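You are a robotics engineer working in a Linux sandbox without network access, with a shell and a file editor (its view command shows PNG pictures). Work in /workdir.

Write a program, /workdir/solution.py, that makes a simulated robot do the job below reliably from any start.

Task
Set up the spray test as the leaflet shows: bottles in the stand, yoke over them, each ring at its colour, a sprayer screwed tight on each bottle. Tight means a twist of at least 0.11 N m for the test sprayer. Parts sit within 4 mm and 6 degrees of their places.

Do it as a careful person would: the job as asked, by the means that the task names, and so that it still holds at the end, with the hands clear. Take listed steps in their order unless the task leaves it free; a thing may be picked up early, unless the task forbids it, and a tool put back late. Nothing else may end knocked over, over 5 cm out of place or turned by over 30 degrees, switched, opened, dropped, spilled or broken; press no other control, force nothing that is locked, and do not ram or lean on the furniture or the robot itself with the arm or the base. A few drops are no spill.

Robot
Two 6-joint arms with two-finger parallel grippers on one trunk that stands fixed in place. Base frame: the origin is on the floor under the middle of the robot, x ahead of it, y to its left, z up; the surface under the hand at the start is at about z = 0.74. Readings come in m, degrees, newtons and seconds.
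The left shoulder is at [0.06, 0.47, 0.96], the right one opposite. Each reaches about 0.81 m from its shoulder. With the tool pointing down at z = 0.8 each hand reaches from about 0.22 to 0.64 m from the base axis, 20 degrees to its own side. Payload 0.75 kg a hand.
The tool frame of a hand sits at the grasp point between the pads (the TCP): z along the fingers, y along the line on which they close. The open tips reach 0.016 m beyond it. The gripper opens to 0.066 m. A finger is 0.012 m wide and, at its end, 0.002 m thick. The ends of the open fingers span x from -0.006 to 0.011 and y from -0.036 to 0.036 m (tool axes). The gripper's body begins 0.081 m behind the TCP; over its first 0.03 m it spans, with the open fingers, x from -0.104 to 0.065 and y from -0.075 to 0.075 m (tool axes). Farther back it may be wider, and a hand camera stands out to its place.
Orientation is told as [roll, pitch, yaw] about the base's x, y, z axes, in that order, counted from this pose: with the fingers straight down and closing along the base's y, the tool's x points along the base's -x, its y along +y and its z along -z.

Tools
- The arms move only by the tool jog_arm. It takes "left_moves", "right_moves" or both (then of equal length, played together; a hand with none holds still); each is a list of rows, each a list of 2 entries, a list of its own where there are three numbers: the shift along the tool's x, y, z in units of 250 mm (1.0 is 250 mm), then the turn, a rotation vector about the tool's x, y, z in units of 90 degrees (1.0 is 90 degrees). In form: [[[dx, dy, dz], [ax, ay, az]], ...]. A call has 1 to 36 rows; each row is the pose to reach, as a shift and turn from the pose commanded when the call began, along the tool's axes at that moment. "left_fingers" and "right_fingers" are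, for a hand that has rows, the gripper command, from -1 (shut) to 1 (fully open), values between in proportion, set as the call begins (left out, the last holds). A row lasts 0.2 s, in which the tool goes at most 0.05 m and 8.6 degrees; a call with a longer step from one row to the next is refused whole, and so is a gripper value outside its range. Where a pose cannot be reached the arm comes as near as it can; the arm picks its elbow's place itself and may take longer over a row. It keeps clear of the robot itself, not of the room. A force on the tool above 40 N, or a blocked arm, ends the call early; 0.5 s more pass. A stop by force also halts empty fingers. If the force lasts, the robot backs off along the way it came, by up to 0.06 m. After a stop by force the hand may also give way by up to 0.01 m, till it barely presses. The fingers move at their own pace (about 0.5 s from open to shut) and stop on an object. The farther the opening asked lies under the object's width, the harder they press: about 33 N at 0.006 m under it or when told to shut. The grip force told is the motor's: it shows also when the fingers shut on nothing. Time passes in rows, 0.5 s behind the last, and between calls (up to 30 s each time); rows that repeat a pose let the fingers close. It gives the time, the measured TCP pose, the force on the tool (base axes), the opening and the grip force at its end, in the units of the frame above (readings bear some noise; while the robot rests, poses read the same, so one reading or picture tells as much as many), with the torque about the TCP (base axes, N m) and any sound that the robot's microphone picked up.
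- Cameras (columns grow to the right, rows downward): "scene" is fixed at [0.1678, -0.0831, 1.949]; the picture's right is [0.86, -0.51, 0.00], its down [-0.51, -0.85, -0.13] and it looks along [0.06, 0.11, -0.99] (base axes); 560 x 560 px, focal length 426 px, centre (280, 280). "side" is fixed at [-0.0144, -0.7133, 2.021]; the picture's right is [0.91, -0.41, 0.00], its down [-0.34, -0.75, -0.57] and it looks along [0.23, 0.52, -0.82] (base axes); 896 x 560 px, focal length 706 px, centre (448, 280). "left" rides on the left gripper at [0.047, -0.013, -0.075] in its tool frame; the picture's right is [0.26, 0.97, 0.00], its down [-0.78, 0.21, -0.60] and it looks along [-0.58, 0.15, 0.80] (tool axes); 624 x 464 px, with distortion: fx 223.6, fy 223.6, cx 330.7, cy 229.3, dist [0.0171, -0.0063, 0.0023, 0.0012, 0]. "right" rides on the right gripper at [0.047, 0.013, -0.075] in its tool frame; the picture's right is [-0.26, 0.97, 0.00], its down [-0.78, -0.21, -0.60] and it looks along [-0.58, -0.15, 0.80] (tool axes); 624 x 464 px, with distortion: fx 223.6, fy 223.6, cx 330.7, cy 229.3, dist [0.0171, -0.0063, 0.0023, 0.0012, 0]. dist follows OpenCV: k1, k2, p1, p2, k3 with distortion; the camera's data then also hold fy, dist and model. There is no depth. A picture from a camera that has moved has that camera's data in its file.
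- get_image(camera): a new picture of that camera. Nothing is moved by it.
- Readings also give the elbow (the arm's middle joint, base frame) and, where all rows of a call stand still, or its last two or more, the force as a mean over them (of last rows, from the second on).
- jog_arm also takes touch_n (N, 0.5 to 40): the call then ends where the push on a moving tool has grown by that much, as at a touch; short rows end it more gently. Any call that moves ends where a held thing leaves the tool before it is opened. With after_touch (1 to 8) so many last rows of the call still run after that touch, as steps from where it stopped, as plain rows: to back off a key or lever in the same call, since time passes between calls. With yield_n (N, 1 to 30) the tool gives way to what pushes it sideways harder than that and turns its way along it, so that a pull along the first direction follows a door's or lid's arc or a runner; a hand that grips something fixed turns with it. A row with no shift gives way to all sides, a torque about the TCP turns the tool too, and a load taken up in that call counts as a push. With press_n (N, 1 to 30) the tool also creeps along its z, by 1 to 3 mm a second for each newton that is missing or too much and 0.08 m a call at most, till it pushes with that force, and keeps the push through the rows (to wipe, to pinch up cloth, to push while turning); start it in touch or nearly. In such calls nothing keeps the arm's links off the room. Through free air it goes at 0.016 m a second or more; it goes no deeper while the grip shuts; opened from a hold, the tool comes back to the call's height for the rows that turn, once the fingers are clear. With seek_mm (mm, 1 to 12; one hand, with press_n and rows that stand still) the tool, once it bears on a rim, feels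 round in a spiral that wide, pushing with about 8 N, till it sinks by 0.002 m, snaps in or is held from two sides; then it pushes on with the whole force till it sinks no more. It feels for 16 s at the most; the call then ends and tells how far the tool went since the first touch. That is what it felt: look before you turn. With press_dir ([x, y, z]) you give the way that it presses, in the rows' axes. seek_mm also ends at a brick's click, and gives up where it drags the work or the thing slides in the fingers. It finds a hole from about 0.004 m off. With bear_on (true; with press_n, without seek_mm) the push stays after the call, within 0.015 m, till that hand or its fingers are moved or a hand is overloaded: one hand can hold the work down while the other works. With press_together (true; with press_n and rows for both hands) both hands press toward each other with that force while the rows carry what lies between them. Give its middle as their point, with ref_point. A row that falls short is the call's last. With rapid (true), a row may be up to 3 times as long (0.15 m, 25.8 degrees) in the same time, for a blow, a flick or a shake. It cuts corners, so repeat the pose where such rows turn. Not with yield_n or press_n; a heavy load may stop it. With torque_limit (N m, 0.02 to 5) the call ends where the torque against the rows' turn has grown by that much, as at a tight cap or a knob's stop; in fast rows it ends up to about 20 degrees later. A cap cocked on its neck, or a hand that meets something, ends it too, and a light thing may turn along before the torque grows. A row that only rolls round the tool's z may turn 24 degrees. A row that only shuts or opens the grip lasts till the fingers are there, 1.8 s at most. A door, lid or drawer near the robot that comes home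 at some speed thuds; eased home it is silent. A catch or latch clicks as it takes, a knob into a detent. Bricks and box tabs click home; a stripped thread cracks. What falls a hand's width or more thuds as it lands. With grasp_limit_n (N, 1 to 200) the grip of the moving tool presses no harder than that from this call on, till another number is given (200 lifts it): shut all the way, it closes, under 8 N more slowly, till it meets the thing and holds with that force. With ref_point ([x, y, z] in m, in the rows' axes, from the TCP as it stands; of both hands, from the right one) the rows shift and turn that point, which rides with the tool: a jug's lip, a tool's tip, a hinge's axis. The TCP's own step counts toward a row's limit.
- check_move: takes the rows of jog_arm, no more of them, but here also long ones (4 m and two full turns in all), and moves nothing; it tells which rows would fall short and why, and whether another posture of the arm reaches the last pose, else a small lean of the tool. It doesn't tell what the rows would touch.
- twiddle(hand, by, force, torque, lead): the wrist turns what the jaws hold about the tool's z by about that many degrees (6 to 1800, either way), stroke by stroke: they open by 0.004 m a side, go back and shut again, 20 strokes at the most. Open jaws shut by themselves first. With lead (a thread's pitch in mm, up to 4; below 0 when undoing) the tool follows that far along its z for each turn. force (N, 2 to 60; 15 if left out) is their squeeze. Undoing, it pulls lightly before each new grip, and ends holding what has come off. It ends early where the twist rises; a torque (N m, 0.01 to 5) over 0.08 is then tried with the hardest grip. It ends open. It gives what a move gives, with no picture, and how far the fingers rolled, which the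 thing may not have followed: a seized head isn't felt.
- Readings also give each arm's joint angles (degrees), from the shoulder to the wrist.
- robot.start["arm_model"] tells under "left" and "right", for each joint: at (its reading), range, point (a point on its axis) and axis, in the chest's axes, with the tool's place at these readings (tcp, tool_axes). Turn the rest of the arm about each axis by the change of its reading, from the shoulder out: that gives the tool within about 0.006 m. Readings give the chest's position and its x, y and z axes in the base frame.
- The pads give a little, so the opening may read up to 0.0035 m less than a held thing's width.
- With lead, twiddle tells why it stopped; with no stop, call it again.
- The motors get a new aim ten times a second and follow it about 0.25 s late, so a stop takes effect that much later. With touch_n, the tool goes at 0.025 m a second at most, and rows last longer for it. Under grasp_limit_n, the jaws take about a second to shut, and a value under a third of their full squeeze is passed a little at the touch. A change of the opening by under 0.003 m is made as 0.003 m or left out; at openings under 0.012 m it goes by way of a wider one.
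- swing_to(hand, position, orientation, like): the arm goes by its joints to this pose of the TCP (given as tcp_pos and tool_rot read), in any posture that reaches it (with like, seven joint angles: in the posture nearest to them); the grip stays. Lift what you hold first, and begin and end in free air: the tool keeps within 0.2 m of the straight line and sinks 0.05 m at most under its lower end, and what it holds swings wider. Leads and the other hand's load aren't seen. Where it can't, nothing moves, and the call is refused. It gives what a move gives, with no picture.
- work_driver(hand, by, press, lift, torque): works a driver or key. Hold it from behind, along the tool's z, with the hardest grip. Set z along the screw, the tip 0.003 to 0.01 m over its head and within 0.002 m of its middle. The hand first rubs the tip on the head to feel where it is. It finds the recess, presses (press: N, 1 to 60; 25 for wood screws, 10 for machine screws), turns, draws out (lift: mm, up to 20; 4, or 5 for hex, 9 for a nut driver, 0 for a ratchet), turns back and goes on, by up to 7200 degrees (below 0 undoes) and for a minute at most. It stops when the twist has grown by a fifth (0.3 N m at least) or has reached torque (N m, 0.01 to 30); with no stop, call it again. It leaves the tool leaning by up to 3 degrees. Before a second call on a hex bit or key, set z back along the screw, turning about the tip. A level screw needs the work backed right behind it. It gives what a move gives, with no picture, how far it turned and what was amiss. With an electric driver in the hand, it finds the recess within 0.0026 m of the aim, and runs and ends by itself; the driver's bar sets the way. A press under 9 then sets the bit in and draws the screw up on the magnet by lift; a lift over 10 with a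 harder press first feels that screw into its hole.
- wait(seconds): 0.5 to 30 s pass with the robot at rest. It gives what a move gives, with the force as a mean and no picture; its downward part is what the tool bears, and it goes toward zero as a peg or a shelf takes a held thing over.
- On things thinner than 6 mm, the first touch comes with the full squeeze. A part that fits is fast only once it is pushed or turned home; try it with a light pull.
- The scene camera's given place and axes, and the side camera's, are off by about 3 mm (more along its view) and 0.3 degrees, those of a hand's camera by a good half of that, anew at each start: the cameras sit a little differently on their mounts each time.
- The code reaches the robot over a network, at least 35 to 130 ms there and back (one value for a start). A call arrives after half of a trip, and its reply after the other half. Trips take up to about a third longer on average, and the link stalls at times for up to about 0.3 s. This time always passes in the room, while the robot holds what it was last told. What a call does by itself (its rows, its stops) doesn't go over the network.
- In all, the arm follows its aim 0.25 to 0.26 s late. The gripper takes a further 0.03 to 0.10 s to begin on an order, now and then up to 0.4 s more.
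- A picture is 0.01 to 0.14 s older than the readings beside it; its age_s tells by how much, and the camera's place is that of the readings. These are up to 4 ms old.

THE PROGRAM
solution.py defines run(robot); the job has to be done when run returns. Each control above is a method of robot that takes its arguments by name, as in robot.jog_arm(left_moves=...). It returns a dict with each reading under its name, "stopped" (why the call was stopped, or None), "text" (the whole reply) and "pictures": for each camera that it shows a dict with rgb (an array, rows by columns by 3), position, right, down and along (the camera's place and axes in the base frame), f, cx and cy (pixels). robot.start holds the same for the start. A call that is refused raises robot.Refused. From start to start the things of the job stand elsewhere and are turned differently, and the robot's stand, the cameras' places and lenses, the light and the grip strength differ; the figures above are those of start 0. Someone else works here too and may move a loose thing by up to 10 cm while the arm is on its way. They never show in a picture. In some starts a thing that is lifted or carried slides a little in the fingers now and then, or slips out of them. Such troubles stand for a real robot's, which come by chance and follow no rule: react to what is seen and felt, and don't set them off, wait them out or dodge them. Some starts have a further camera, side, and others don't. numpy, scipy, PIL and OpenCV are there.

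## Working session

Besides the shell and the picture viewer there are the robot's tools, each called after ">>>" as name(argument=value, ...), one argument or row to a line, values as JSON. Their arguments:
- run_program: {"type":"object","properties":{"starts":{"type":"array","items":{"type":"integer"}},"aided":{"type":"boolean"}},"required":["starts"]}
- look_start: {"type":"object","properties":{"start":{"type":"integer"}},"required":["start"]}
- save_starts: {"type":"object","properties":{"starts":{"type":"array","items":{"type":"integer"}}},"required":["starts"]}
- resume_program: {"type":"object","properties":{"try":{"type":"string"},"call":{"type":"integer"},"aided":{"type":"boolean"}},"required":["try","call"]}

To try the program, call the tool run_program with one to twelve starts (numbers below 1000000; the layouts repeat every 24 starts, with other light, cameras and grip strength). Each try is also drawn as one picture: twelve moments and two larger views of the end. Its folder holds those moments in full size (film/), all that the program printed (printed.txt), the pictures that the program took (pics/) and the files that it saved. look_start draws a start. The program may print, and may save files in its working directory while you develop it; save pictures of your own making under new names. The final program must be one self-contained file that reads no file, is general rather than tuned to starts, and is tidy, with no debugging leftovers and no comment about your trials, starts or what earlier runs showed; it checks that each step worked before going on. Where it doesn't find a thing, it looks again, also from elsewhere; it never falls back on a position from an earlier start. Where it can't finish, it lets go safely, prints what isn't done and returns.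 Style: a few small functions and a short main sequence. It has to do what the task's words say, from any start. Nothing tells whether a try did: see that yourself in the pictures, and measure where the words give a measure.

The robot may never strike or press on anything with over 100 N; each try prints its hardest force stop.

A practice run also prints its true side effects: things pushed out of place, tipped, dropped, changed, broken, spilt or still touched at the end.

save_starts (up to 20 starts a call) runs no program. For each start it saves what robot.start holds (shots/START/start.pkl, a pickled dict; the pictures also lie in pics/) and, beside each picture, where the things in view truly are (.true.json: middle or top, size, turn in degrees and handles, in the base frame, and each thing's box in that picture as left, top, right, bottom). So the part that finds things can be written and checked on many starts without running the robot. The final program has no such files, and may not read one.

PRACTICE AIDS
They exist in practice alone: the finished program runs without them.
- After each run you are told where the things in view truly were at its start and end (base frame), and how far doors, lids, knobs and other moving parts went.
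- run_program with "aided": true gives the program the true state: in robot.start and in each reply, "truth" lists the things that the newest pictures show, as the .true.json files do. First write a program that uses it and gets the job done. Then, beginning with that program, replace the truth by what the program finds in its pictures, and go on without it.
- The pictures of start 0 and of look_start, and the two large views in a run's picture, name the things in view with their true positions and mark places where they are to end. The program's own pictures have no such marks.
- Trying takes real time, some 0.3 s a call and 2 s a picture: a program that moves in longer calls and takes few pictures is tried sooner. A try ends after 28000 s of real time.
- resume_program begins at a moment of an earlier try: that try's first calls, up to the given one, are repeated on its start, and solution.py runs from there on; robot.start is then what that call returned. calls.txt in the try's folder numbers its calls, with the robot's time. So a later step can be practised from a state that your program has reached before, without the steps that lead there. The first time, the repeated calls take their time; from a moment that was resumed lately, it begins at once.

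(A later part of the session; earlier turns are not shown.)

```bash
cd /workdir; ls; wc -l src/*.py; cat dev/sh.sh
```

```text
dev
pics
runs
shots
solution.py
src
start0
tmp
  130 src/a_core.py
  132 src/b_shapes.py
  315 src/c_vision.py
  250 src/d_arm.py
  211 src/e_cell.py
  123 src/f_find.py
  267 src/g_plan.py
  278 src/h_move.py
  101 src/i_screw.py
  138 src/j_main.py
 1945 total
L () 
{ 
    awk -v a=$2 -v b=$3 '{n=$0; gsub(/^\[ */,"",n); split(n,p," "); if(p[1]>=a&&p[1]<=b)print}' runs/$1/log.txt | sed 's/ \+/ /g' | cut -c1-170
}
```

```bash
cd /workdir; cat src/g_plan.py
```

```text
from f_find import *


# ---------------------------------------------------------------- ways to hold the parts, and their places

def around(tilts, n=24):
    """Tool poses at the origin that close across the z axis, from all sides and tilted by these degrees from it."""
    yaw, tilt = grid(np.arange(n) * 2 * np.pi / n, rad(tilts))
    return hand_pose((0, 0, 0), yaw, tilt)


def both(*angles):
    return np.r_[angles, np.negative(angles)]


class Grip:
    """Tool poses, in a shape's frame, that hold it where it is width wide; those that would brush it are left out."""

    def __init__(self, shape, grasps, width, opening, cost=0.0, brush=0.0):
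        self.shape, self.width, self.opening, self.cost, self.balls = shape, width, opening, cost, gripper_balls(opening)
        self.brush = brush
        self.grasps = self.clean(grasps.reshape(-1, 4, 4))

    def clean(self, grasps):
        centres = carry(grasps[:, None] @ shift(z=-np.array([0, 0.008, 0.02])), self.balls[:, :3])
        room = cKDTree(self.shape.points).query(centres, distance_upper_bound=0.03)[0] - self.balls[:, 3]
        return grasps[room.min((1, 2)) > -self.brush]

    def askew(self, room, part):
        """Grasps a little askew of the regular ones, bred for the most room around a part that is hard to get at."""
        grasps = self.grasps
        for _ in range(3):
            q = room.arm.solve(part.pose @ grasps[:, None] @ shift(z=np.array([0, -0.02, -0.045])))
            left = np.flatnonzero(~np.isnan(q).any((1, 2)))
            clear = room.clearance(q[left].reshape(-1, 6), self.balls).reshape(-1, 3).min(1)
            best = grasps[left[np.argsort(-clear)[:min(10, np.sum(clear > -0.025))]]]
            turns = nudge(shift(z=0.009), rng.normal(size=(len(best), 30, 6)).reshape(-1, 6) * spread(0, 4.5)) @ shift(z=-0.009)
            grasps = np.r_[best, self.clean(np.repeat(best, 30, 0) @ turns)] if len(best) else best
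            if not len(grasps):
                break
        return grasps

    def blindness(self, arm, grasp):
        """Cost of a grasp in which the hand's camera sees little of a sprayer's collar and tube."""
        M = inv(grasp @ arm.mount)
        fingers = [carry(inv(arm.mount) @ finger, FINGER.faces)[:, ::int(finger[1, 1])] for finger in finger_poses(self.width)]
        points = carry(M, SPRAYER.points[SPRAYER.points[:, 2] < 0.012][::4])
        seen = (cast(np.concatenate([carry(M, SPRAYER.faces), *fingers]), points) > 0.97) & (np.abs(points[:, 1]) < points[:, 2])
        return 10 * np.clip(1 - seen.mean() / 0.16, 0, 1) ** 2


def ring_grasps():
    M = around([0, *both(10, 20, 30), 38])
    return shift(z=0.0025 - 0.004 * M[:, 2, 2] + 0.0065 * np.abs(M[:, 2, 0])) @ M @ shift(-0.0025, 0, -0.011)


ABOUT_Z = SIDEWAYS @ around(np.arange(0, 360, 15), 2)
GRIPS = {BOTTLE: [Grip(BOTTLE, shift(z=0.1) @ around([0, *both(15, 30, 45, 60, 75, 90), 105]), 0.0265, 0.046),
                  Grip(BOTTLE, shift(z=[0.056, 0.025])[:, None] @ around(both(*range(30, 151, 15)), 4), 0.044, 0.06, 1.5)],
         YOKE: [Grip(YOKE, shift(z=0.033) @ around([0, *both(15, 30), 40, 50]), 0.02, 0.04)],
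         SPRAYER: [Grip(SPRAYER, shift(-0.004, 0, 0.048) @ around(np.arange(-120, 121, 15), 2), 0.027, 0.048),
                   Grip(SPRAYER, shift(z=0.005) @ around(both(60, 70, 80, 90, 100, 115, 130)) @ shift(z=-0.008), 0.0315, 0.04, 0.4, 0.002),
                   Grip(SPRAYER, shift(0.04, 0, 0.044) @ ABOUT_Z @ shift(-0.0025, 0, -0.007), 0.018, 0.028, 1.4),
                   Grip(SPRAYER, shift(-0.023, 0, 0.044) @ ABOUT_Z @ shift(z=-0.007), 0.037, 0.047, 2.0, 0.001),
                   Grip(SPRAYER, shift(z=[-0.016, -0.04, -0.065, -0.087])[:, None] @ around(both(30, 50, 70, 90, 110, 130, 150), 12)
                        @ shift(z=-0.011), 0.0045, 0.02, 2.2)]}
GRIPS.update({shape: [Grip(shape, ring_grasps(), 0.037, 0.054)] for shape in RINGS.values()})

LAYS = {BOTTLE: [pose(), *(shift(z=0.022) @ SIDEWAYS @ turn(2, rad([0, 90, 180, 270])))], SPRAYER: shift(z=0.017) @ RESTS[SPRAYER][1:]}


class Place:
    """Poses, any of which will do for a part. On its way down it is lined up at each of the heights above them but the last,
    where it is let go; below the height caught it cannot miss its place any more."""

    def __init__(self, poses, heights=(0.025, 0.002), caught=0.012, exact=False):
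        self.poses, self.heights, self.caught, self.exact = poses.reshape(-1, 4, 4), heights, caught, exact

    def holds(self, part):
        if part.pose is None:
            return False
        miss = gap(self.poses, part.pose)
        turned = lean(part.pose) if len(self.poses) > 4 else norm(miss[:, 3:], axis=1).min()
        return norm(miss[0, :2]) < 0.0035 and -0.007 < miss[0, 2] < 0.003 and turned < rad(5.5)


def seat(cell, shape, lane=None):
    """Where a part of this shape belongs."""
    M = cell.stand.pose @ shift(*np.divide(LANES.get(lane, (0, 0)), 1000))
    z, turns, *way = {BOTTLE: (0.01, 4, (0.032, 0.001), 0.014), YOKE: (0.0933, 1, (0.039, 0.001), 0.007),
                      SPRAYER: (0.116, 48, (0.113, 0.016, 0.0), 0.005)}.get(shape, (0.0993, 24, (0.032, 0.002), 0.018))
    return Place(M @ shift(z=z) @ turn(2, np.arange(turns) * 2 * np.pi / turns), *way, True)


def free_spots(cell, part, spare, n=10000):
    """Poses in which the part would lie on the bare table some way from where it is, with so much room to spare
    around its origin, and a cost for how hemmed in it would be."""
    rests = LAYS.get(part.shape, [pose()])
    x, y, yaw = rng.uniform((-0.18, -0.52, -np.pi), (0.17, 0.52, np.pi), (n, 3)).T
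    M = cell.stand.pose @ shift(x, y) @ turn(2, yaw) @ np.array(rests)[rng.integers(len(rests), size=n)]
    M = np.concatenate([part.spots, M[norm(carry(M, [part.shape.middle])[:, 0] - part.middle(), axis=1) > 0.04]])

    def squares(points):
        return tuple(np.moveaxis((points[..., :2] * 500 + [0, 375]).clip(0, [499, 749]).astype(int), -1, 0))

    def room_around(points):
        return distances[squares(points)].min(1) * cell.over_table(points, 0.012).all(1)

    free, sample = np.ones((500, 750), np.uint8), thinned(part.shape)
    free[squares(np.concatenate([thing.points() for thing in cell.things([part])]))] = 0
    distances = cv2.distanceTransform(free, cv2.DIST_L2, 5) / 500
    room = np.concatenate([room_around(carry(batch, sample)) for batch in np.array_split(M, 20)])
    keep = (room > 0.014) & (distances[squares(M[:, :3, 3])] > spare) & cell.over_table(M[:, :3, 3], 1.5 * spare)
    return M[keep], 0.02 / room[keep].clip(None, 0.08)


def lies_over(upper, points):
    """Whether some of a thing is right above the highest of these points."""
    above = upper.points()
    distance, k = cKDTree(points[:, :2]).query(above[:, :2], 10, distance_upper_bound=0.003)
    tops = np.r_[points[:, 2], -np.inf][k].max(1)
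    return np.sum((distance[:, 0] < 0.002) & (above[:, 2] > tops + 0.002)) > 3


# ---------------------------------------------------------------- planning a move

BACK = shift(z=-np.array([0.012, 0.026, 0.045]))
FAIR = 6.0  # a move that costs more is weighed against a relay over the table
HARD = 14.0  # one that costs more is better made easier by another move first


def strain(q):
    """Cost of a posture: near the joints' limits or with the forearm rolled far; infinite where there is none."""
    near = (1 - np.minimum(q - LIMITS[:, 0], LIMITS[:, 1] - q) / rad([10, 10, 18, 20, 18, 20])).clip(0)
    return np.nan_to_num((0.6 * near + 2.5 * near ** 6).sum(-1) + 0.15 * np.abs(q[..., 3]) + 0.05 * np.abs(q[..., 5]), nan=np.inf)


def posture_costs(arm, tools):
    return 0.35 * (np.pi - lean(tools)) + strain(arm.solve(tools))


def passage_costs(room, grip, tools, rise, least=0.0003):
    """What it costs to have the open hand in each of these poses, to come there and to rise from there."""
    ways = np.concatenate([tools[:, None], shift(z=[0.004, 0.3 * rise, rise]) @ tools[:, None], tools[:, None] @ BACK], 1)
    q = room.arm.solve(ways)
    costs, narrowest = 0.35 * (np.pi - lean(tools)) + strain(q).max(1), np.full(len(tools), 0.02)
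    for k in range(q.shape[1]):
        left = np.flatnonzero(costs < np.inf)
        clear = room.clearance(q[left, k], grip.balls)
        costs[left[clear < least]] = np.inf
        narrowest[left] = np.minimum(narrowest[left], clear if k else 1)
    return costs + 0.006 / (narrowest.clip(0) + 0.002)


def lift_height(room, part):
    """How far a part is best lifted straight up before it goes anywhere else."""
    heights = np.arange(0.02, 0.125, 0.01)
    free = room.distance(part.points() + heights[:, None, None] * Z).min(1)
    passable = np.minimum.accumulate(free) > min(free[0], 0.004) - 0.003
    return heights[np.where(passable, free.clip(0, 0.012) - 0.03 * heights, -1).argmax()]


class Move:
    """A way to take a part to a place with one arm."""

    def __init__(self, cost=np.inf, part=None, arm=None, grip=None, grasp=None, place=None):
        self.cost, self.part, self.arm, self.grip, self.grasp, self.place = cost, part, arm, grip, grasp, place


def cheapest(moves):
    return min(moves, key=lambda move: move.cost, default=Move())


class Planner:
    """Finds moves for one part among the other things as they stand, and any that are yet to come."""

    def __init__(self, cell, part, coming=()):
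        self.cell, self.part = cell, part
        self.rooms = {arm: cell.room(arm, [part], True, coming) for arm in cell.arms}
        self.picks = [(arm, arm.hold, arm.grasp[None], np.zeros(1)) for arm in cell.arms if arm.load is part]
        self.least = -0.001 if self.picks else 0.0015
        for askew in (False, True):
            if self.ease() > FAIR:
                self.find_picks(askew)
        self.covered = not any(arm.load for arm in cell.arms) and any(lies_over(other, part.points()) for other in cell.things([part, *cell.fixtures]))

    def ease(self):
        """The least cost of taking the part."""
        return min((costs.min() for *_, costs in self.picks), default=np.inf)

    def find_picks(self, askew):
        lift = lift_height(self.rooms[self.cell.arms[0]], self.part)
        for (arm, room), grip in itertools.product(self.rooms.items(), GRIPS[self.part.shape]):
            grasps = grip.askew(room, self.part) if askew else grip.grasps
            if len(grasps):
                tools = self.part.pose @ grasps
                costs = grip.cost + 1.5 * askew + passage_costs(room, grip, tools, lift) + self.cell.wariness(tools)
                self.picks += [(arm, grip, grasps[costs < np.inf], costs[costs < np.inf])] * bool(np.any(costs < np.inf))

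    def pairs(self, arm, grip, grasps, place, base, most=150, variety=0.03):
        """Costs, added to base, of putting the part down with each grasp (rows) in each of the place's poses (columns).
        Only the likeliest pairs are worked out; with more variety they are spread over more grasps."""
        tools = shift(z=place.heights[-1]) @ place.poses @ grasps[:, None]
        rough = base + posture_costs(arm, tools) + 0.5 * rng.random(tools.shape[:2])
        order = np.argsort((rough + variety * rough.argsort(1).argsort(1)).ravel())[:min(np.isfinite(rough).sum(), 6 * most)]
        costs = np.full(rough.shape, np.inf)
        for batch in np.array_split(order, len(order) // most + 1):
            if len(batch) and np.isfinite(costs).sum() < most // 4:
                chosen = tools.reshape(-1, 4, 4)[batch]
                costs.flat[batch] = passage_costs(self.rooms[arm], grip, chosen, place.heights[0], self.least) + self.cell.wariness(chosen)
        for k in np.flatnonzero(np.isfinite(costs).any(1) & (place.exact and grip.shape is SPRAYER)):
            costs[k] += grip.blindness(arm, grasps[k])
        return costs + base

    def direct(self, place, extra=0.0):
        """The cheapest move to a place; extra is a cost for each of its poses."""
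        moves = []
        for arm, grip, grasps, costs in self.picks:
            way = travel(arm.solve(self.part.pose @ grasps)[:, None], arm.solve(place.poses @ grasps[:, None]))
            total = self.pairs(arm, grip, grasps, place, costs[:, None] + 0.12 * np.nan_to_num(way, nan=5) + extra)
            i, j = np.unravel_index(total.argmin(), total.shape)
            moves.append(Move(total[i, j] + HARD * self.covered, self.part, arm, grip, grasps[i], Place(place.poses[j], place.heights, place.caught, place.exact)))
        return cheapest(moves)

    def exits(self, place, spots):
        """Grasps in which the part could be taken from such spots to its place, with their costs there."""
        for arm, grip in itertools.product(self.rooms, GRIPS[self.part.shape][:4]):
            grasps = grip.grasps[(lean(spots[:20, None] @ grip.grasps) > 2.2).any(0)]
            costs = self.pairs(arm, grip, grasps, place, grip.cost, 500, 1.0).min(1) if len(grasps) else np.zeros(0)
            if np.any(costs < np.inf):
                yield arm, grip, grasps[costs < np.inf], costs[costs < np.inf]

    def via(self, place, chance, on_edge=False):
        """The best of a sample of moves to free spots; with more chance, less likely ones are sampled, too.
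        A sprayer held by its cheeks can only be set down on edge, and then tips over onto its side."""
        spots, hemmed = free_spots(self.cell, self.part, 0.055 * on_edge)
        if not (self.picks and len(spots)):
            return Move()
        landings = spots @ turn(2, rad(rng.choice(both(60, 90), len(spots))) * on_edge)
        landings[:, 2, 3] += (TABLE - lowest(self.part.shape, landings)) * on_edge

        def sample(options, poses):
            for arm, grip, grasps, costs in options:
                k = np.argsort(costs + chance * rng.random(len(costs)))[:36]
                yield arm, grip, grasps[k], costs[k], costs[k, None] + posture_costs(arm, poses @ grasps[k, None])

        exits, onward = list(sample(self.exits(place, spots), spots)), HARD + 4 * norm(spots[:, :3, 3] - place.poses[0, :3, 3], axis=1)
        rough = np.concatenate([row[4] for row in sample(self.picks, landings)]).min(0)
        rough += np.concatenate([[onward], *(row[4] for row in exits)]).min(0)
        keep = np.argsort(rough + 2 * hemmed + chance * rng.random(len(rough)))[:140]
        spots, onward = spots[keep], onward[keep]
        for arm, grip, grasps, costs, estimates in exits:
            for k in np.argsort(estimates[:, keep], 0)[:5:2]:
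                onward = np.minimum(onward, costs[k] + passage_costs(self.rooms[arm], grip, spots @ grasps[k], 0.03, 0.001))
        return self.direct(Place(landings[keep]), onward + hemmed[keep] + 1 + self.part.shunts + 2 * on_edge)

    def relay(self, place):
        """The cheapest move to a free spot, if possible one from which the part can go on to its place."""
        move = Move()
        for chance in (1, 2, 3, 5):
            if move.cost > HARD * (1 + self.covered):
                move = cheapest([move, self.via(place, chance)])
        if move.place:
            self.part.spots = move.place.poses
        if move.cost > FAIR + 2 and any(grip is GRIPS[SPRAYER][0] for _, grip, *_ in self.picks):
            move = cheapest([move, self.via(place, 1, True)])
        return move
```

```bash
cd /workdir; cat src/j_main.py
```

```text
from i_screw import *


# ---------------------------------------------------------------- the job

STEPS = ([(BOTTLE, lane) for lane in ('red', 'blue', 'yellow', 'green')] + [(YOKE, None)]
         + [(shape, lane) for lane, shape in RINGS.items()] + [(SPRAYER, lane) for lane in LANES])
MOST_MOVES, MOST_SETBACKS = 60, 14


def seated(cell, shape, lane):
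    """The part that sits at this step's place, if any."""
    place = seat(cell, shape, lane)
    return next((part for part in cell.parts if part.shape is shape and place.holds(part)), None)


def open_steps(cell):
    return [(shape, lane) for shape, lane in STEPS for part in [seated(cell, shape, lane)]
            if part is None or (shape is SPRAYER and not part.tight)]


def loose_parts(cell):
    placed = [seated(cell, *step) for step in STEPS]
    return [part for part in cell.parts if part.pose is not None and part not in placed]


def goal_of(cell, part):
    """The place that a part of this kind goes to next."""
    return seat(cell, *next(step for step in [*open_steps(cell), *STEPS] if step[0] is part.shape))


def nearest_first(parts, points, within):
    tree = cKDTree(points)
    distances = np.array([tree.query(part.points())[0].min() for part in parts])
    return [parts[k] for k in np.argsort(distances) if distances[k] < within]


def shut_in(cell):
    """The parts beside the stand that could hardly be taken any more once it is full."""
    coming = [Thing('', shape, M) for shape, lane in STEPS for M in seat(cell, shape, lane).poses[::12]]
    near = nearest_first([part for part in loose_parts(cell) if part.shape not in (BOTTLE, YOKE)], cell.stand.points(), 0.05)
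    return [part for part in near if not part.shunts and Planner(cell, part, coming).ease() > max(4.5, Planner(cell, part).ease() + 1.5)]


def in_the_way(cell, shape, place, move):
    """The loose parts that are better put aside before this move to the place, the most pressing first."""
    others = [part for part in loose_parts(cell) if part is not move.part]
    path = carry(shift(z=np.arange(0, place.heights[0], 0.005)) @ place.poses[0], shape.points).reshape(-1, 3)
    found = nearest_first(others, path, 0.005) + ([] if seated(cell, YOKE, None) else shut_in(cell))
    if move.cost > HARD:
        for part in [part for part in loose_parts(cell) if part.shape is shape]:
            found += nearest_first([other for other in others if other is not part], part.points(), 0.045)
        found += nearest_first(others, path, 0.1)
    return found


def next_move(cell, shape, place):
    """The move that takes a part of this shape to the place or nearer to it, or else one that makes room for that."""
    planners = [Planner(cell, part) for part in loose_parts(cell) if part.shape is shape]
    move = cheapest(planner.direct(place) for planner in planners)
    if move.cost > FAIR:
        move = cheapest([move, *(planner.relay(place) for planner in planners)])
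    queue = list(dict.fromkeys(in_the_way(cell, shape, place, move)))
    for other in queue:
        planner = Planner(cell, other)
        aside = Move() if planner.covered or other.shunts > 3 else planner.relay(goal_of(cell, other))
        if aside.cost < np.inf:
            return aside, False
        queue += [part for part in nearest_first(loose_parts(cell), other.points(), 0.03) if part not in [*queue, move.part]]
    if move.cost == np.inf:
        raise Setback('no hand can take the part')
    return move, True


def work(cell, shape, lane):
    """Does one move toward a step of the job."""
    part = seated(cell, shape, lane)
    at_hand = part or any(other.shape is shape for other in loose_parts(cell))
    if not at_hand or any(other.last is not None for other in missing(cell)):
        return find_missing(cell)
    if part:
        return tighten(cell, part)
    move, due = next_move(cell, shape, seat(cell, shape, lane))
    note('=== move', move.part.name, lane if due else 'ASIDE', move.arm.side, 'grip', GRIPS[move.part.shape].index(move.grip), 'cost %.1f' % move.cost,
         'tilt %.0f/%.0f' % (180 - deg(lean(move.part.pose @ move.grasp)), 180 - deg(lean(move.place.poses[0] @ move.grasp))), move.part.middle(), move.place.poses[0, :3, 3])
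    goal = goal_of(cell, move.part)
    cell.mishaps = np.r_[cell.mishaps, [move.part.pose @ move.grasp]]
    try:
        fetch(cell, move)
    except Setback:
        if not still_holds(cell, move.arm):
            raise
    deliver(cell, move.arm, goal, due)
    cell.mishaps = np.r_[cell.mishaps, move.place.poses @ move.grasp]


def free_hands(cell):
    """After a setback: sets down whatever is between the fingers right where it is, lets go of it and lifts the hands."""
    for arm in cell.arms:
        if still_holds(cell, arm):
            with suppress(Setback):
                arm.feel(shift(z=TABLE - lowest(arm.load.shape, arm.load.pose)) @ arm.tool(arm.goal))
            arm.load.forget()
            arm.load, cell.views = None, []
        if arm.width < 0.04:
            arm.grip(arm.width + 0.014)
        if not arm.parked():
            rise(cell, arm)


def report(cell):
    names = {BOTTLE: 'bottle in the {} lane', YOKE: 'yoke over the bottles', SPRAYER: 'sprayer screwed tight in the {} lane'}
    left = [names.get(shape, '{} ring at its colour').format(lane) for shape, lane in (open_steps(cell) if cell.parts else STEPS)]
    print('Not done: ' + '; '.join(left) if left else 'The spray test is set up.')


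def run(robot):
    cell, setbacks = Cell(robot), 0
    troubles = (Setback, robot.Refused, ValueError)
    for _ in range(MOST_MOVES):
        if setbacks == MOST_SETBACKS or (cell.parts and not open_steps(cell)):
            break
        try:
            if not cell.parts:
                survey(cell)
            else:
                work(cell, *open_steps(cell)[0])
            judge(cell)
        except troubles as trouble:
            print('Setback:', trouble)
            note('SETBACK', trouble)
            setbacks += 1
            with suppress(*troubles):
                free_hands(cell)
    with suppress(*troubles):
        cell.park()
    judge(cell, True)
    report(cell)
```

```bash
cd /workdir; cat src/h_move.py
```

```text
from g_plan import *


# ---------------------------------------------------------------- keeping track of the parts

def rise(cell, arm):
    """Lifts the hand straight up, or back along the tool, as far as there is room."""
    if not arm.sure:
        arm.anchor()
    room, balls, tool = cell.room(arm), carried_balls(arm), arm.tool()
    steps = np.linspace(0, 0.1, 11)
    options = []
    for way in (shift(z=steps) @ tool, tool @ shift(z=-steps)):
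        q = arm.solve(way)
        n = np.argmax(np.r_[np.isnan(q[:, 0]), True])
        clear = room.clearance(q[:n], balls) if n else np.zeros(1)
        options += [way[k] for k in range(1, n) if clear[1:k + 1].min() > min(clear[0], 0.003) - 0.002]
    if options:
        arm.line(max(options, key=lambda M: M[2, 3]))


def look_around(cell, point, count=3):
    """Pictures of a point from several sides, by the arm that is nearer to it."""
    return sweep(cell, cell.arms[int(point[1] < 0)], [point] * count, 0.2, 0.3)


def recall(cell, part):
    """Looks for a part about where it was last seen."""
    middle = carry(part.last, part.shape.middle)
    search = Search(part.shape, best_views(cell.views, middle, 5), cell.things())
    note('recall', part.name)
    if len(search.views) > 1:
        seen = search.best([part.last, *search.climb(scattered(part.last, spread(10, 15), pose(middle), 4000), spread(5, 8))], spread(5, 8))
        if seen.share > 0.6 and credible(search, seen):
            part.pose = seen.pose
            refine(cell, part, search.views)


def search_round(cell, everywhere):
    """Looks for the missing parts near where they were, or all over the table."""
    for part in [part for part in missing(cell) if part.last is not None]:
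        look_around(cell, np.r_[part.last[:2, 3], TABLE + 0.04])
    for arm in cell.arms * everywhere:
        sweep(cell, arm, table_spots(cell, arm))
    cell.overview()
    for part in [part for part in missing(cell) if part.last is not None]:
        recall(cell, part)
    discover_all(cell)


def find_missing(cell):
    """Finds the parts whose places are unknown, keeping the hands high meanwhile."""
    for arm in cell.arms:
        if not arm.parked():
            rise(cell, arm)
        if arm.width < OPEN - 0.004:
            arm.grip(OPEN)
    cell.cover(TABLE + 0.12)
    try:
        for everywhere in (False, True, True, True):
            if missing(cell):
                search_round(cell, everywhere)
    finally:
        cell.unseen = []
    for part in missing(cell):
        part.last = None
    if missing(cell):
        raise Setback('not to be seen: ' + ', '.join(part.name for part in missing(cell)))


def survey(cell):
    """Finds the fixtures, learns the arms' errors and finds the parts."""
    cell.cover(0.925)
    find_fixtures(cell)
    cell.cover(0.925)
    for arm in cell.arms:
        calibrate(cell, arm)
        sweep(cell, arm, table_spots(cell, arm))
    cell.overview()
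    cell.parts = list_parts()
    discover_all(cell)
    for arm in 2 * cell.arms:
        adjust(cell, arm, [view for view in cell.views if view.camera is arm], False)
    for part in cell.parts:
        if part.pose is not None:
            refine(cell, part, best_views(cell.views, part.middle(), 7))
    cell.unseen = []
    if missing(cell):
        find_missing(cell)


def locate(cell, part, view, doubt, slack=0.004):
    """Fits a part to a near view; forgets its place where it is not to be seen within slack of there."""
    fit = likeliest(part.shape, part.pose, view, cell.things([part]), doubt, pose(part.middle()))
    moved = carry(fit.pose, part.shape.middle) - part.middle()
    note('locate', part.name, 'share %.2f count %d' % (fit.share, fit.count), moved * 1000, deg(gap(part.pose, fit.pose)[3:]))
    show('locate', view, [Thing('', part.shape, fit.pose)], cell.things([part]))
    if fit.share < 0.48 or norm(moved) > slack:
        part.forget()
        cell.views = [view]
        raise Setback(f'the {part.name} is not where it should be')
    part.pose = fit.pose


def drift(cell, view, things):
    """By how much these things seem shifted in a view: what the arm is still off in that posture."""
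    prior = np.eye(3) / 0.0015 ** 2
    normal, pull = prior.copy(), np.zeros(3)
    for thing in things:
        seen = Thing('', thing.shape, thing.pose)
        fit = Fit(seen, [view], cell.things([thing]), spread(1.5, 0.001), reaches=(4, 3, 2, 1.5))
        note('   drift', thing.name, 'share %.2f count %d' % (fit.share, fit.count), (seen.middle() - thing.middle()) * 1000)
        if fit.share > 0.4:
            normal += fit.information[:3, :3]
            pull += (fit.information[:3, :3] + prior) @ (seen.middle() - thing.middle())
    return np.linalg.solve(normal, pull)


def inspect(cell, arm):
    """Finds how the load sits in the hand, unless the fingers hide it; a bottle gives a little in the grip. Gives the view."""
    view, part, tool = cell.picture(arm), arm.load, arm.tool()
    squeeze = np.clip(1 - (arm.hold.width - arm.width) / 0.044, 0.9, 1) if part.shape is BOTTLE else 1
    expected, others = tool @ np.diag([1, squeeze, 1, 1]) @ inv(tool) @ part.pose, cell.things([part])
    doubt = spread((3.5, 1, 3.5), (4, 9, 6))
    fit = likeliest(part.shape, expected, view, others, doubt, tool)
    if fit.count >= 70 and fit.share < 0.62:
        search = OutlineSearch(part.shape, [view], others, expected)
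        starts = search.climb(scattered(expected, 2.5 * doubt, tool, 3000), spread(2, 4))
        fit = max([fit, *(likeliest(part.shape, M, view, others, doubt, tool) for M in starts)], key=lambda fit: fit.merit)
    note('inspect', part.name, 'share %.2f count %d width %.1f' % (fit.share, fit.count, arm.width * 1000), 'slid',
         gap(pose(), inv(tool) @ fit.pose @ inv(expected) @ tool) * [1000, 1000, 1000, 57.3, 57.3, 57.3])
    show('inspect', view, [Thing('', part.shape, fit.pose)], others)
    if fit.share > (0.45 if fit.count >= 70 else 0.8):
        part.pose = fit.pose @ inv(expected) @ part.pose
        arm.grasp = inv(part.pose) @ tool
    elif fit.count >= 70:
        raise Setback(f'the {part.name} is not to be seen in the hand')
    return view


# ---------------------------------------------------------------- moving the parts

def fetch(cell, move):
    """Takes the part and lifts it."""
    arm, part = move.arm, move.part
    if not arm.sure:
        arm.anchor()
    if abs(arm.width - move.grip.opening) > 0.003:
        arm.grip(move.grip.opening)
    cell.go(arm, arm.solve(part.pose @ move.grasp @ BACK[-1]))
    locate(cell, part, cell.picture(arm), spread((2, 2, 0.7), 2.5))
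    arm.line(part.pose @ move.grasp @ BACK[1], 0.01)
    lift, cell.views = lift_height(cell.room(arm, [part]), part), []
    arm.origin = Place(part.pose, (lift, 0.001))
    part.forget()
    if arm.feel(part.last @ move.grasp):
        raise Setback(f'the fingers do not get around the {part.name}')
    arm.grip(0)
    note('shut', round(arm.width * 1000, 1), 'lift', lift)
    if not max(move.grip.width - 0.006, 0.0012) < arm.width < move.grip.width + 0.004:
        raise Setback(f'the fingers did not shut on the {part.name}')
    arm.load, arm.hold, arm.grasp = part, move.grip, inv(part.last) @ arm.tool()
    arm.line(shift(z=lift) @ arm.tool(), 0.01)
    inspect(cell, arm)


def line_up(cell, arm, target, height):
    """Brings the load exactly over its target, by a picture of both. Gives the tool pose in which it would be at the target."""
    view, centre = inspect(cell, arm), cell.stand.middle()
    guides = [thing for thing in cell.things([arm.load]) if thing is cell.stand
              or max(norm(thing.middle()[:2] - target[:2, 3]), norm((thing.middle() - centre)[:2])) < 0.085]
    aim = pose(drift(cell, view, guides)) @ target
    note('offset', (aim - target)[:3, 3] * 1000, 'to mend', gap(arm.load.pose, shift(z=height) @ aim)[:3] * 1000, deg(gap(arm.load.pose, aim)[3:]))
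    arm.line(shift(z=height) @ aim @ arm.grasp)
    return aim @ arm.grasp


def work_in(arm, tool, asides):
    """Lowers the tool to a pose. While the load lands on a rim, it is raised a little and tried again with the next shift aside."""
    arm.feel(tool, 0.022)
    for aside in asides:
        short = gap(tool, arm.tool())[2]
        if short < 0.005:
            return
        note('   peck', aside * 1000, 'short %.1f' % (short * 1000))
        arm.goal = arm.q
        arm.line(pose(aside + (short + 0.004) * Z) @ tool, 0.007, 0.0)
        arm.feel(pose(aside) @ tool)


def spiral(arm, n):
    """Ever wider shifts to all sides, beginning along the camera's line of sight, where its pictures tell least."""
    x, y, _ = arm.load.pose[:3, 3] - arm.camera(arm.q)[:3, 3]
    return turn(2, np.arctan2(y, x) + 2.4 * np.arange(n))[:, :3, 0] * (0.0013 + 0.00014 * np.arange(n))[:, None]


def back_out(arm, target, height):
    """Lifts the load straight up to a height over its target, if it is below that."""
    miss = gap(target, arm.load.pose)
    if norm(miss[:2]) < 0.03 and miss[2] < height:
        arm.goal = arm.q
        arm.line(shift(z=height - miss[2]) @ arm.tool(), 0.01)


def lower(cell, arm, place):
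    """Brings the load over its place and lowers it. Tells whether it got there."""
    target, heights = place.poses[0], place.heights
    above = arm.solve(shift(z=heights[0] + np.array([0.02, 0.01, 0])) @ target @ arm.grasp)
    cell.go(arm, above[np.argmax(~np.isnan(above[:, 0]))])
    arm.line(shift(z=heights[0]) @ target @ arm.grasp)
    k, tries = 0, place.exact * (3 if arm.load.shape in (SPRAYER, YOKE) else 1)
    asides = spiral(arm, 15)
    for _ in range(len(heights) + 2):
        tool, last = line_up(cell, arm, target, heights[k]), k == len(heights) - 2
        now, asides = np.split(asides, [last * tries])
        work_in(arm, shift(z=heights[k + 1]) @ tool, now)
        if last:
            inspect(cell, arm)
        miss = gap(target, arm.load.pose)
        note('lowered', k, miss[:3] * 1000, deg(miss[3:]))
        if last and miss[2] < place.caught and norm(miss[3:5]) < rad(15):
            return True
        if not last and miss[2] < heights[k + 1] + 0.007:
            k += 1
        else:
            back_out(arm, target, heights[k])
    return False


def release(cell, arm, place):
    """Lets go, draws the hand back and checks that the part stands where it was put."""
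    part, opening = arm.load, arm.hold.opening
    arm.load, cell.views = None, []
    part.pose = place.poses[0]
    arm.grip(opening)
    try:
        arm.line(arm.tool() @ BACK[-1], 0.008)
    except Setback:
        rise(cell, arm)
    if place.exact:
        locate(cell, part, cell.picture(arm), spread(1.5, (2, 2, 10)))
        part.pose = place.poses[0] @ turn(2, heading(inv(place.poses[0]) @ part.pose))
    else:
        part.shunts += 1
        locate(cell, part, cell.picture(arm), spread((4, 4, 1), (2, 2, 6)), 0.01)


def deliver(cell, arm, goal, due):
    """Puts the load at its goal, if that is due and the way it is held allows it; else on a free spot, or back where it was."""
    for attempt in range(4):
        planner = Planner(cell, arm.load)
        move = planner.direct(goal) if due and attempt < 2 else Move()
        if move.cost > FAIR:
            move = cheapest([move, planner.relay(goal)])
        place = arm.origin if move.cost == np.inf or attempt == 3 else move.place
        note('deliver', 'goal' if place.exact else 'back' if place is arm.origin else 'spot', 'cost %.1f' % move.cost, place.poses[0, :3, 3])
        try:
            if lower(cell, arm, place):
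                break
        except Setback as trouble:
            note('setback', trouble)
            if not still_holds(cell, arm):
                raise
        cell.mishaps = np.r_[cell.mishaps, place.poses @ arm.grasp]
        back_out(arm, place.poses[0], place.heights[0])
    else:
        raise Setback(f'the {arm.load.name} cannot be put down')
    release(cell, arm, place)


def still_holds(cell, arm):
    """Whether the load is still between the fingers; if not, its place counts as unknown."""
    if not arm.sure:
        arm.anchor()
    if arm.load and arm.width < 0.0012:
        arm.load.forget()
        arm.load, cell.views = None, []
    return arm.load is not None
```

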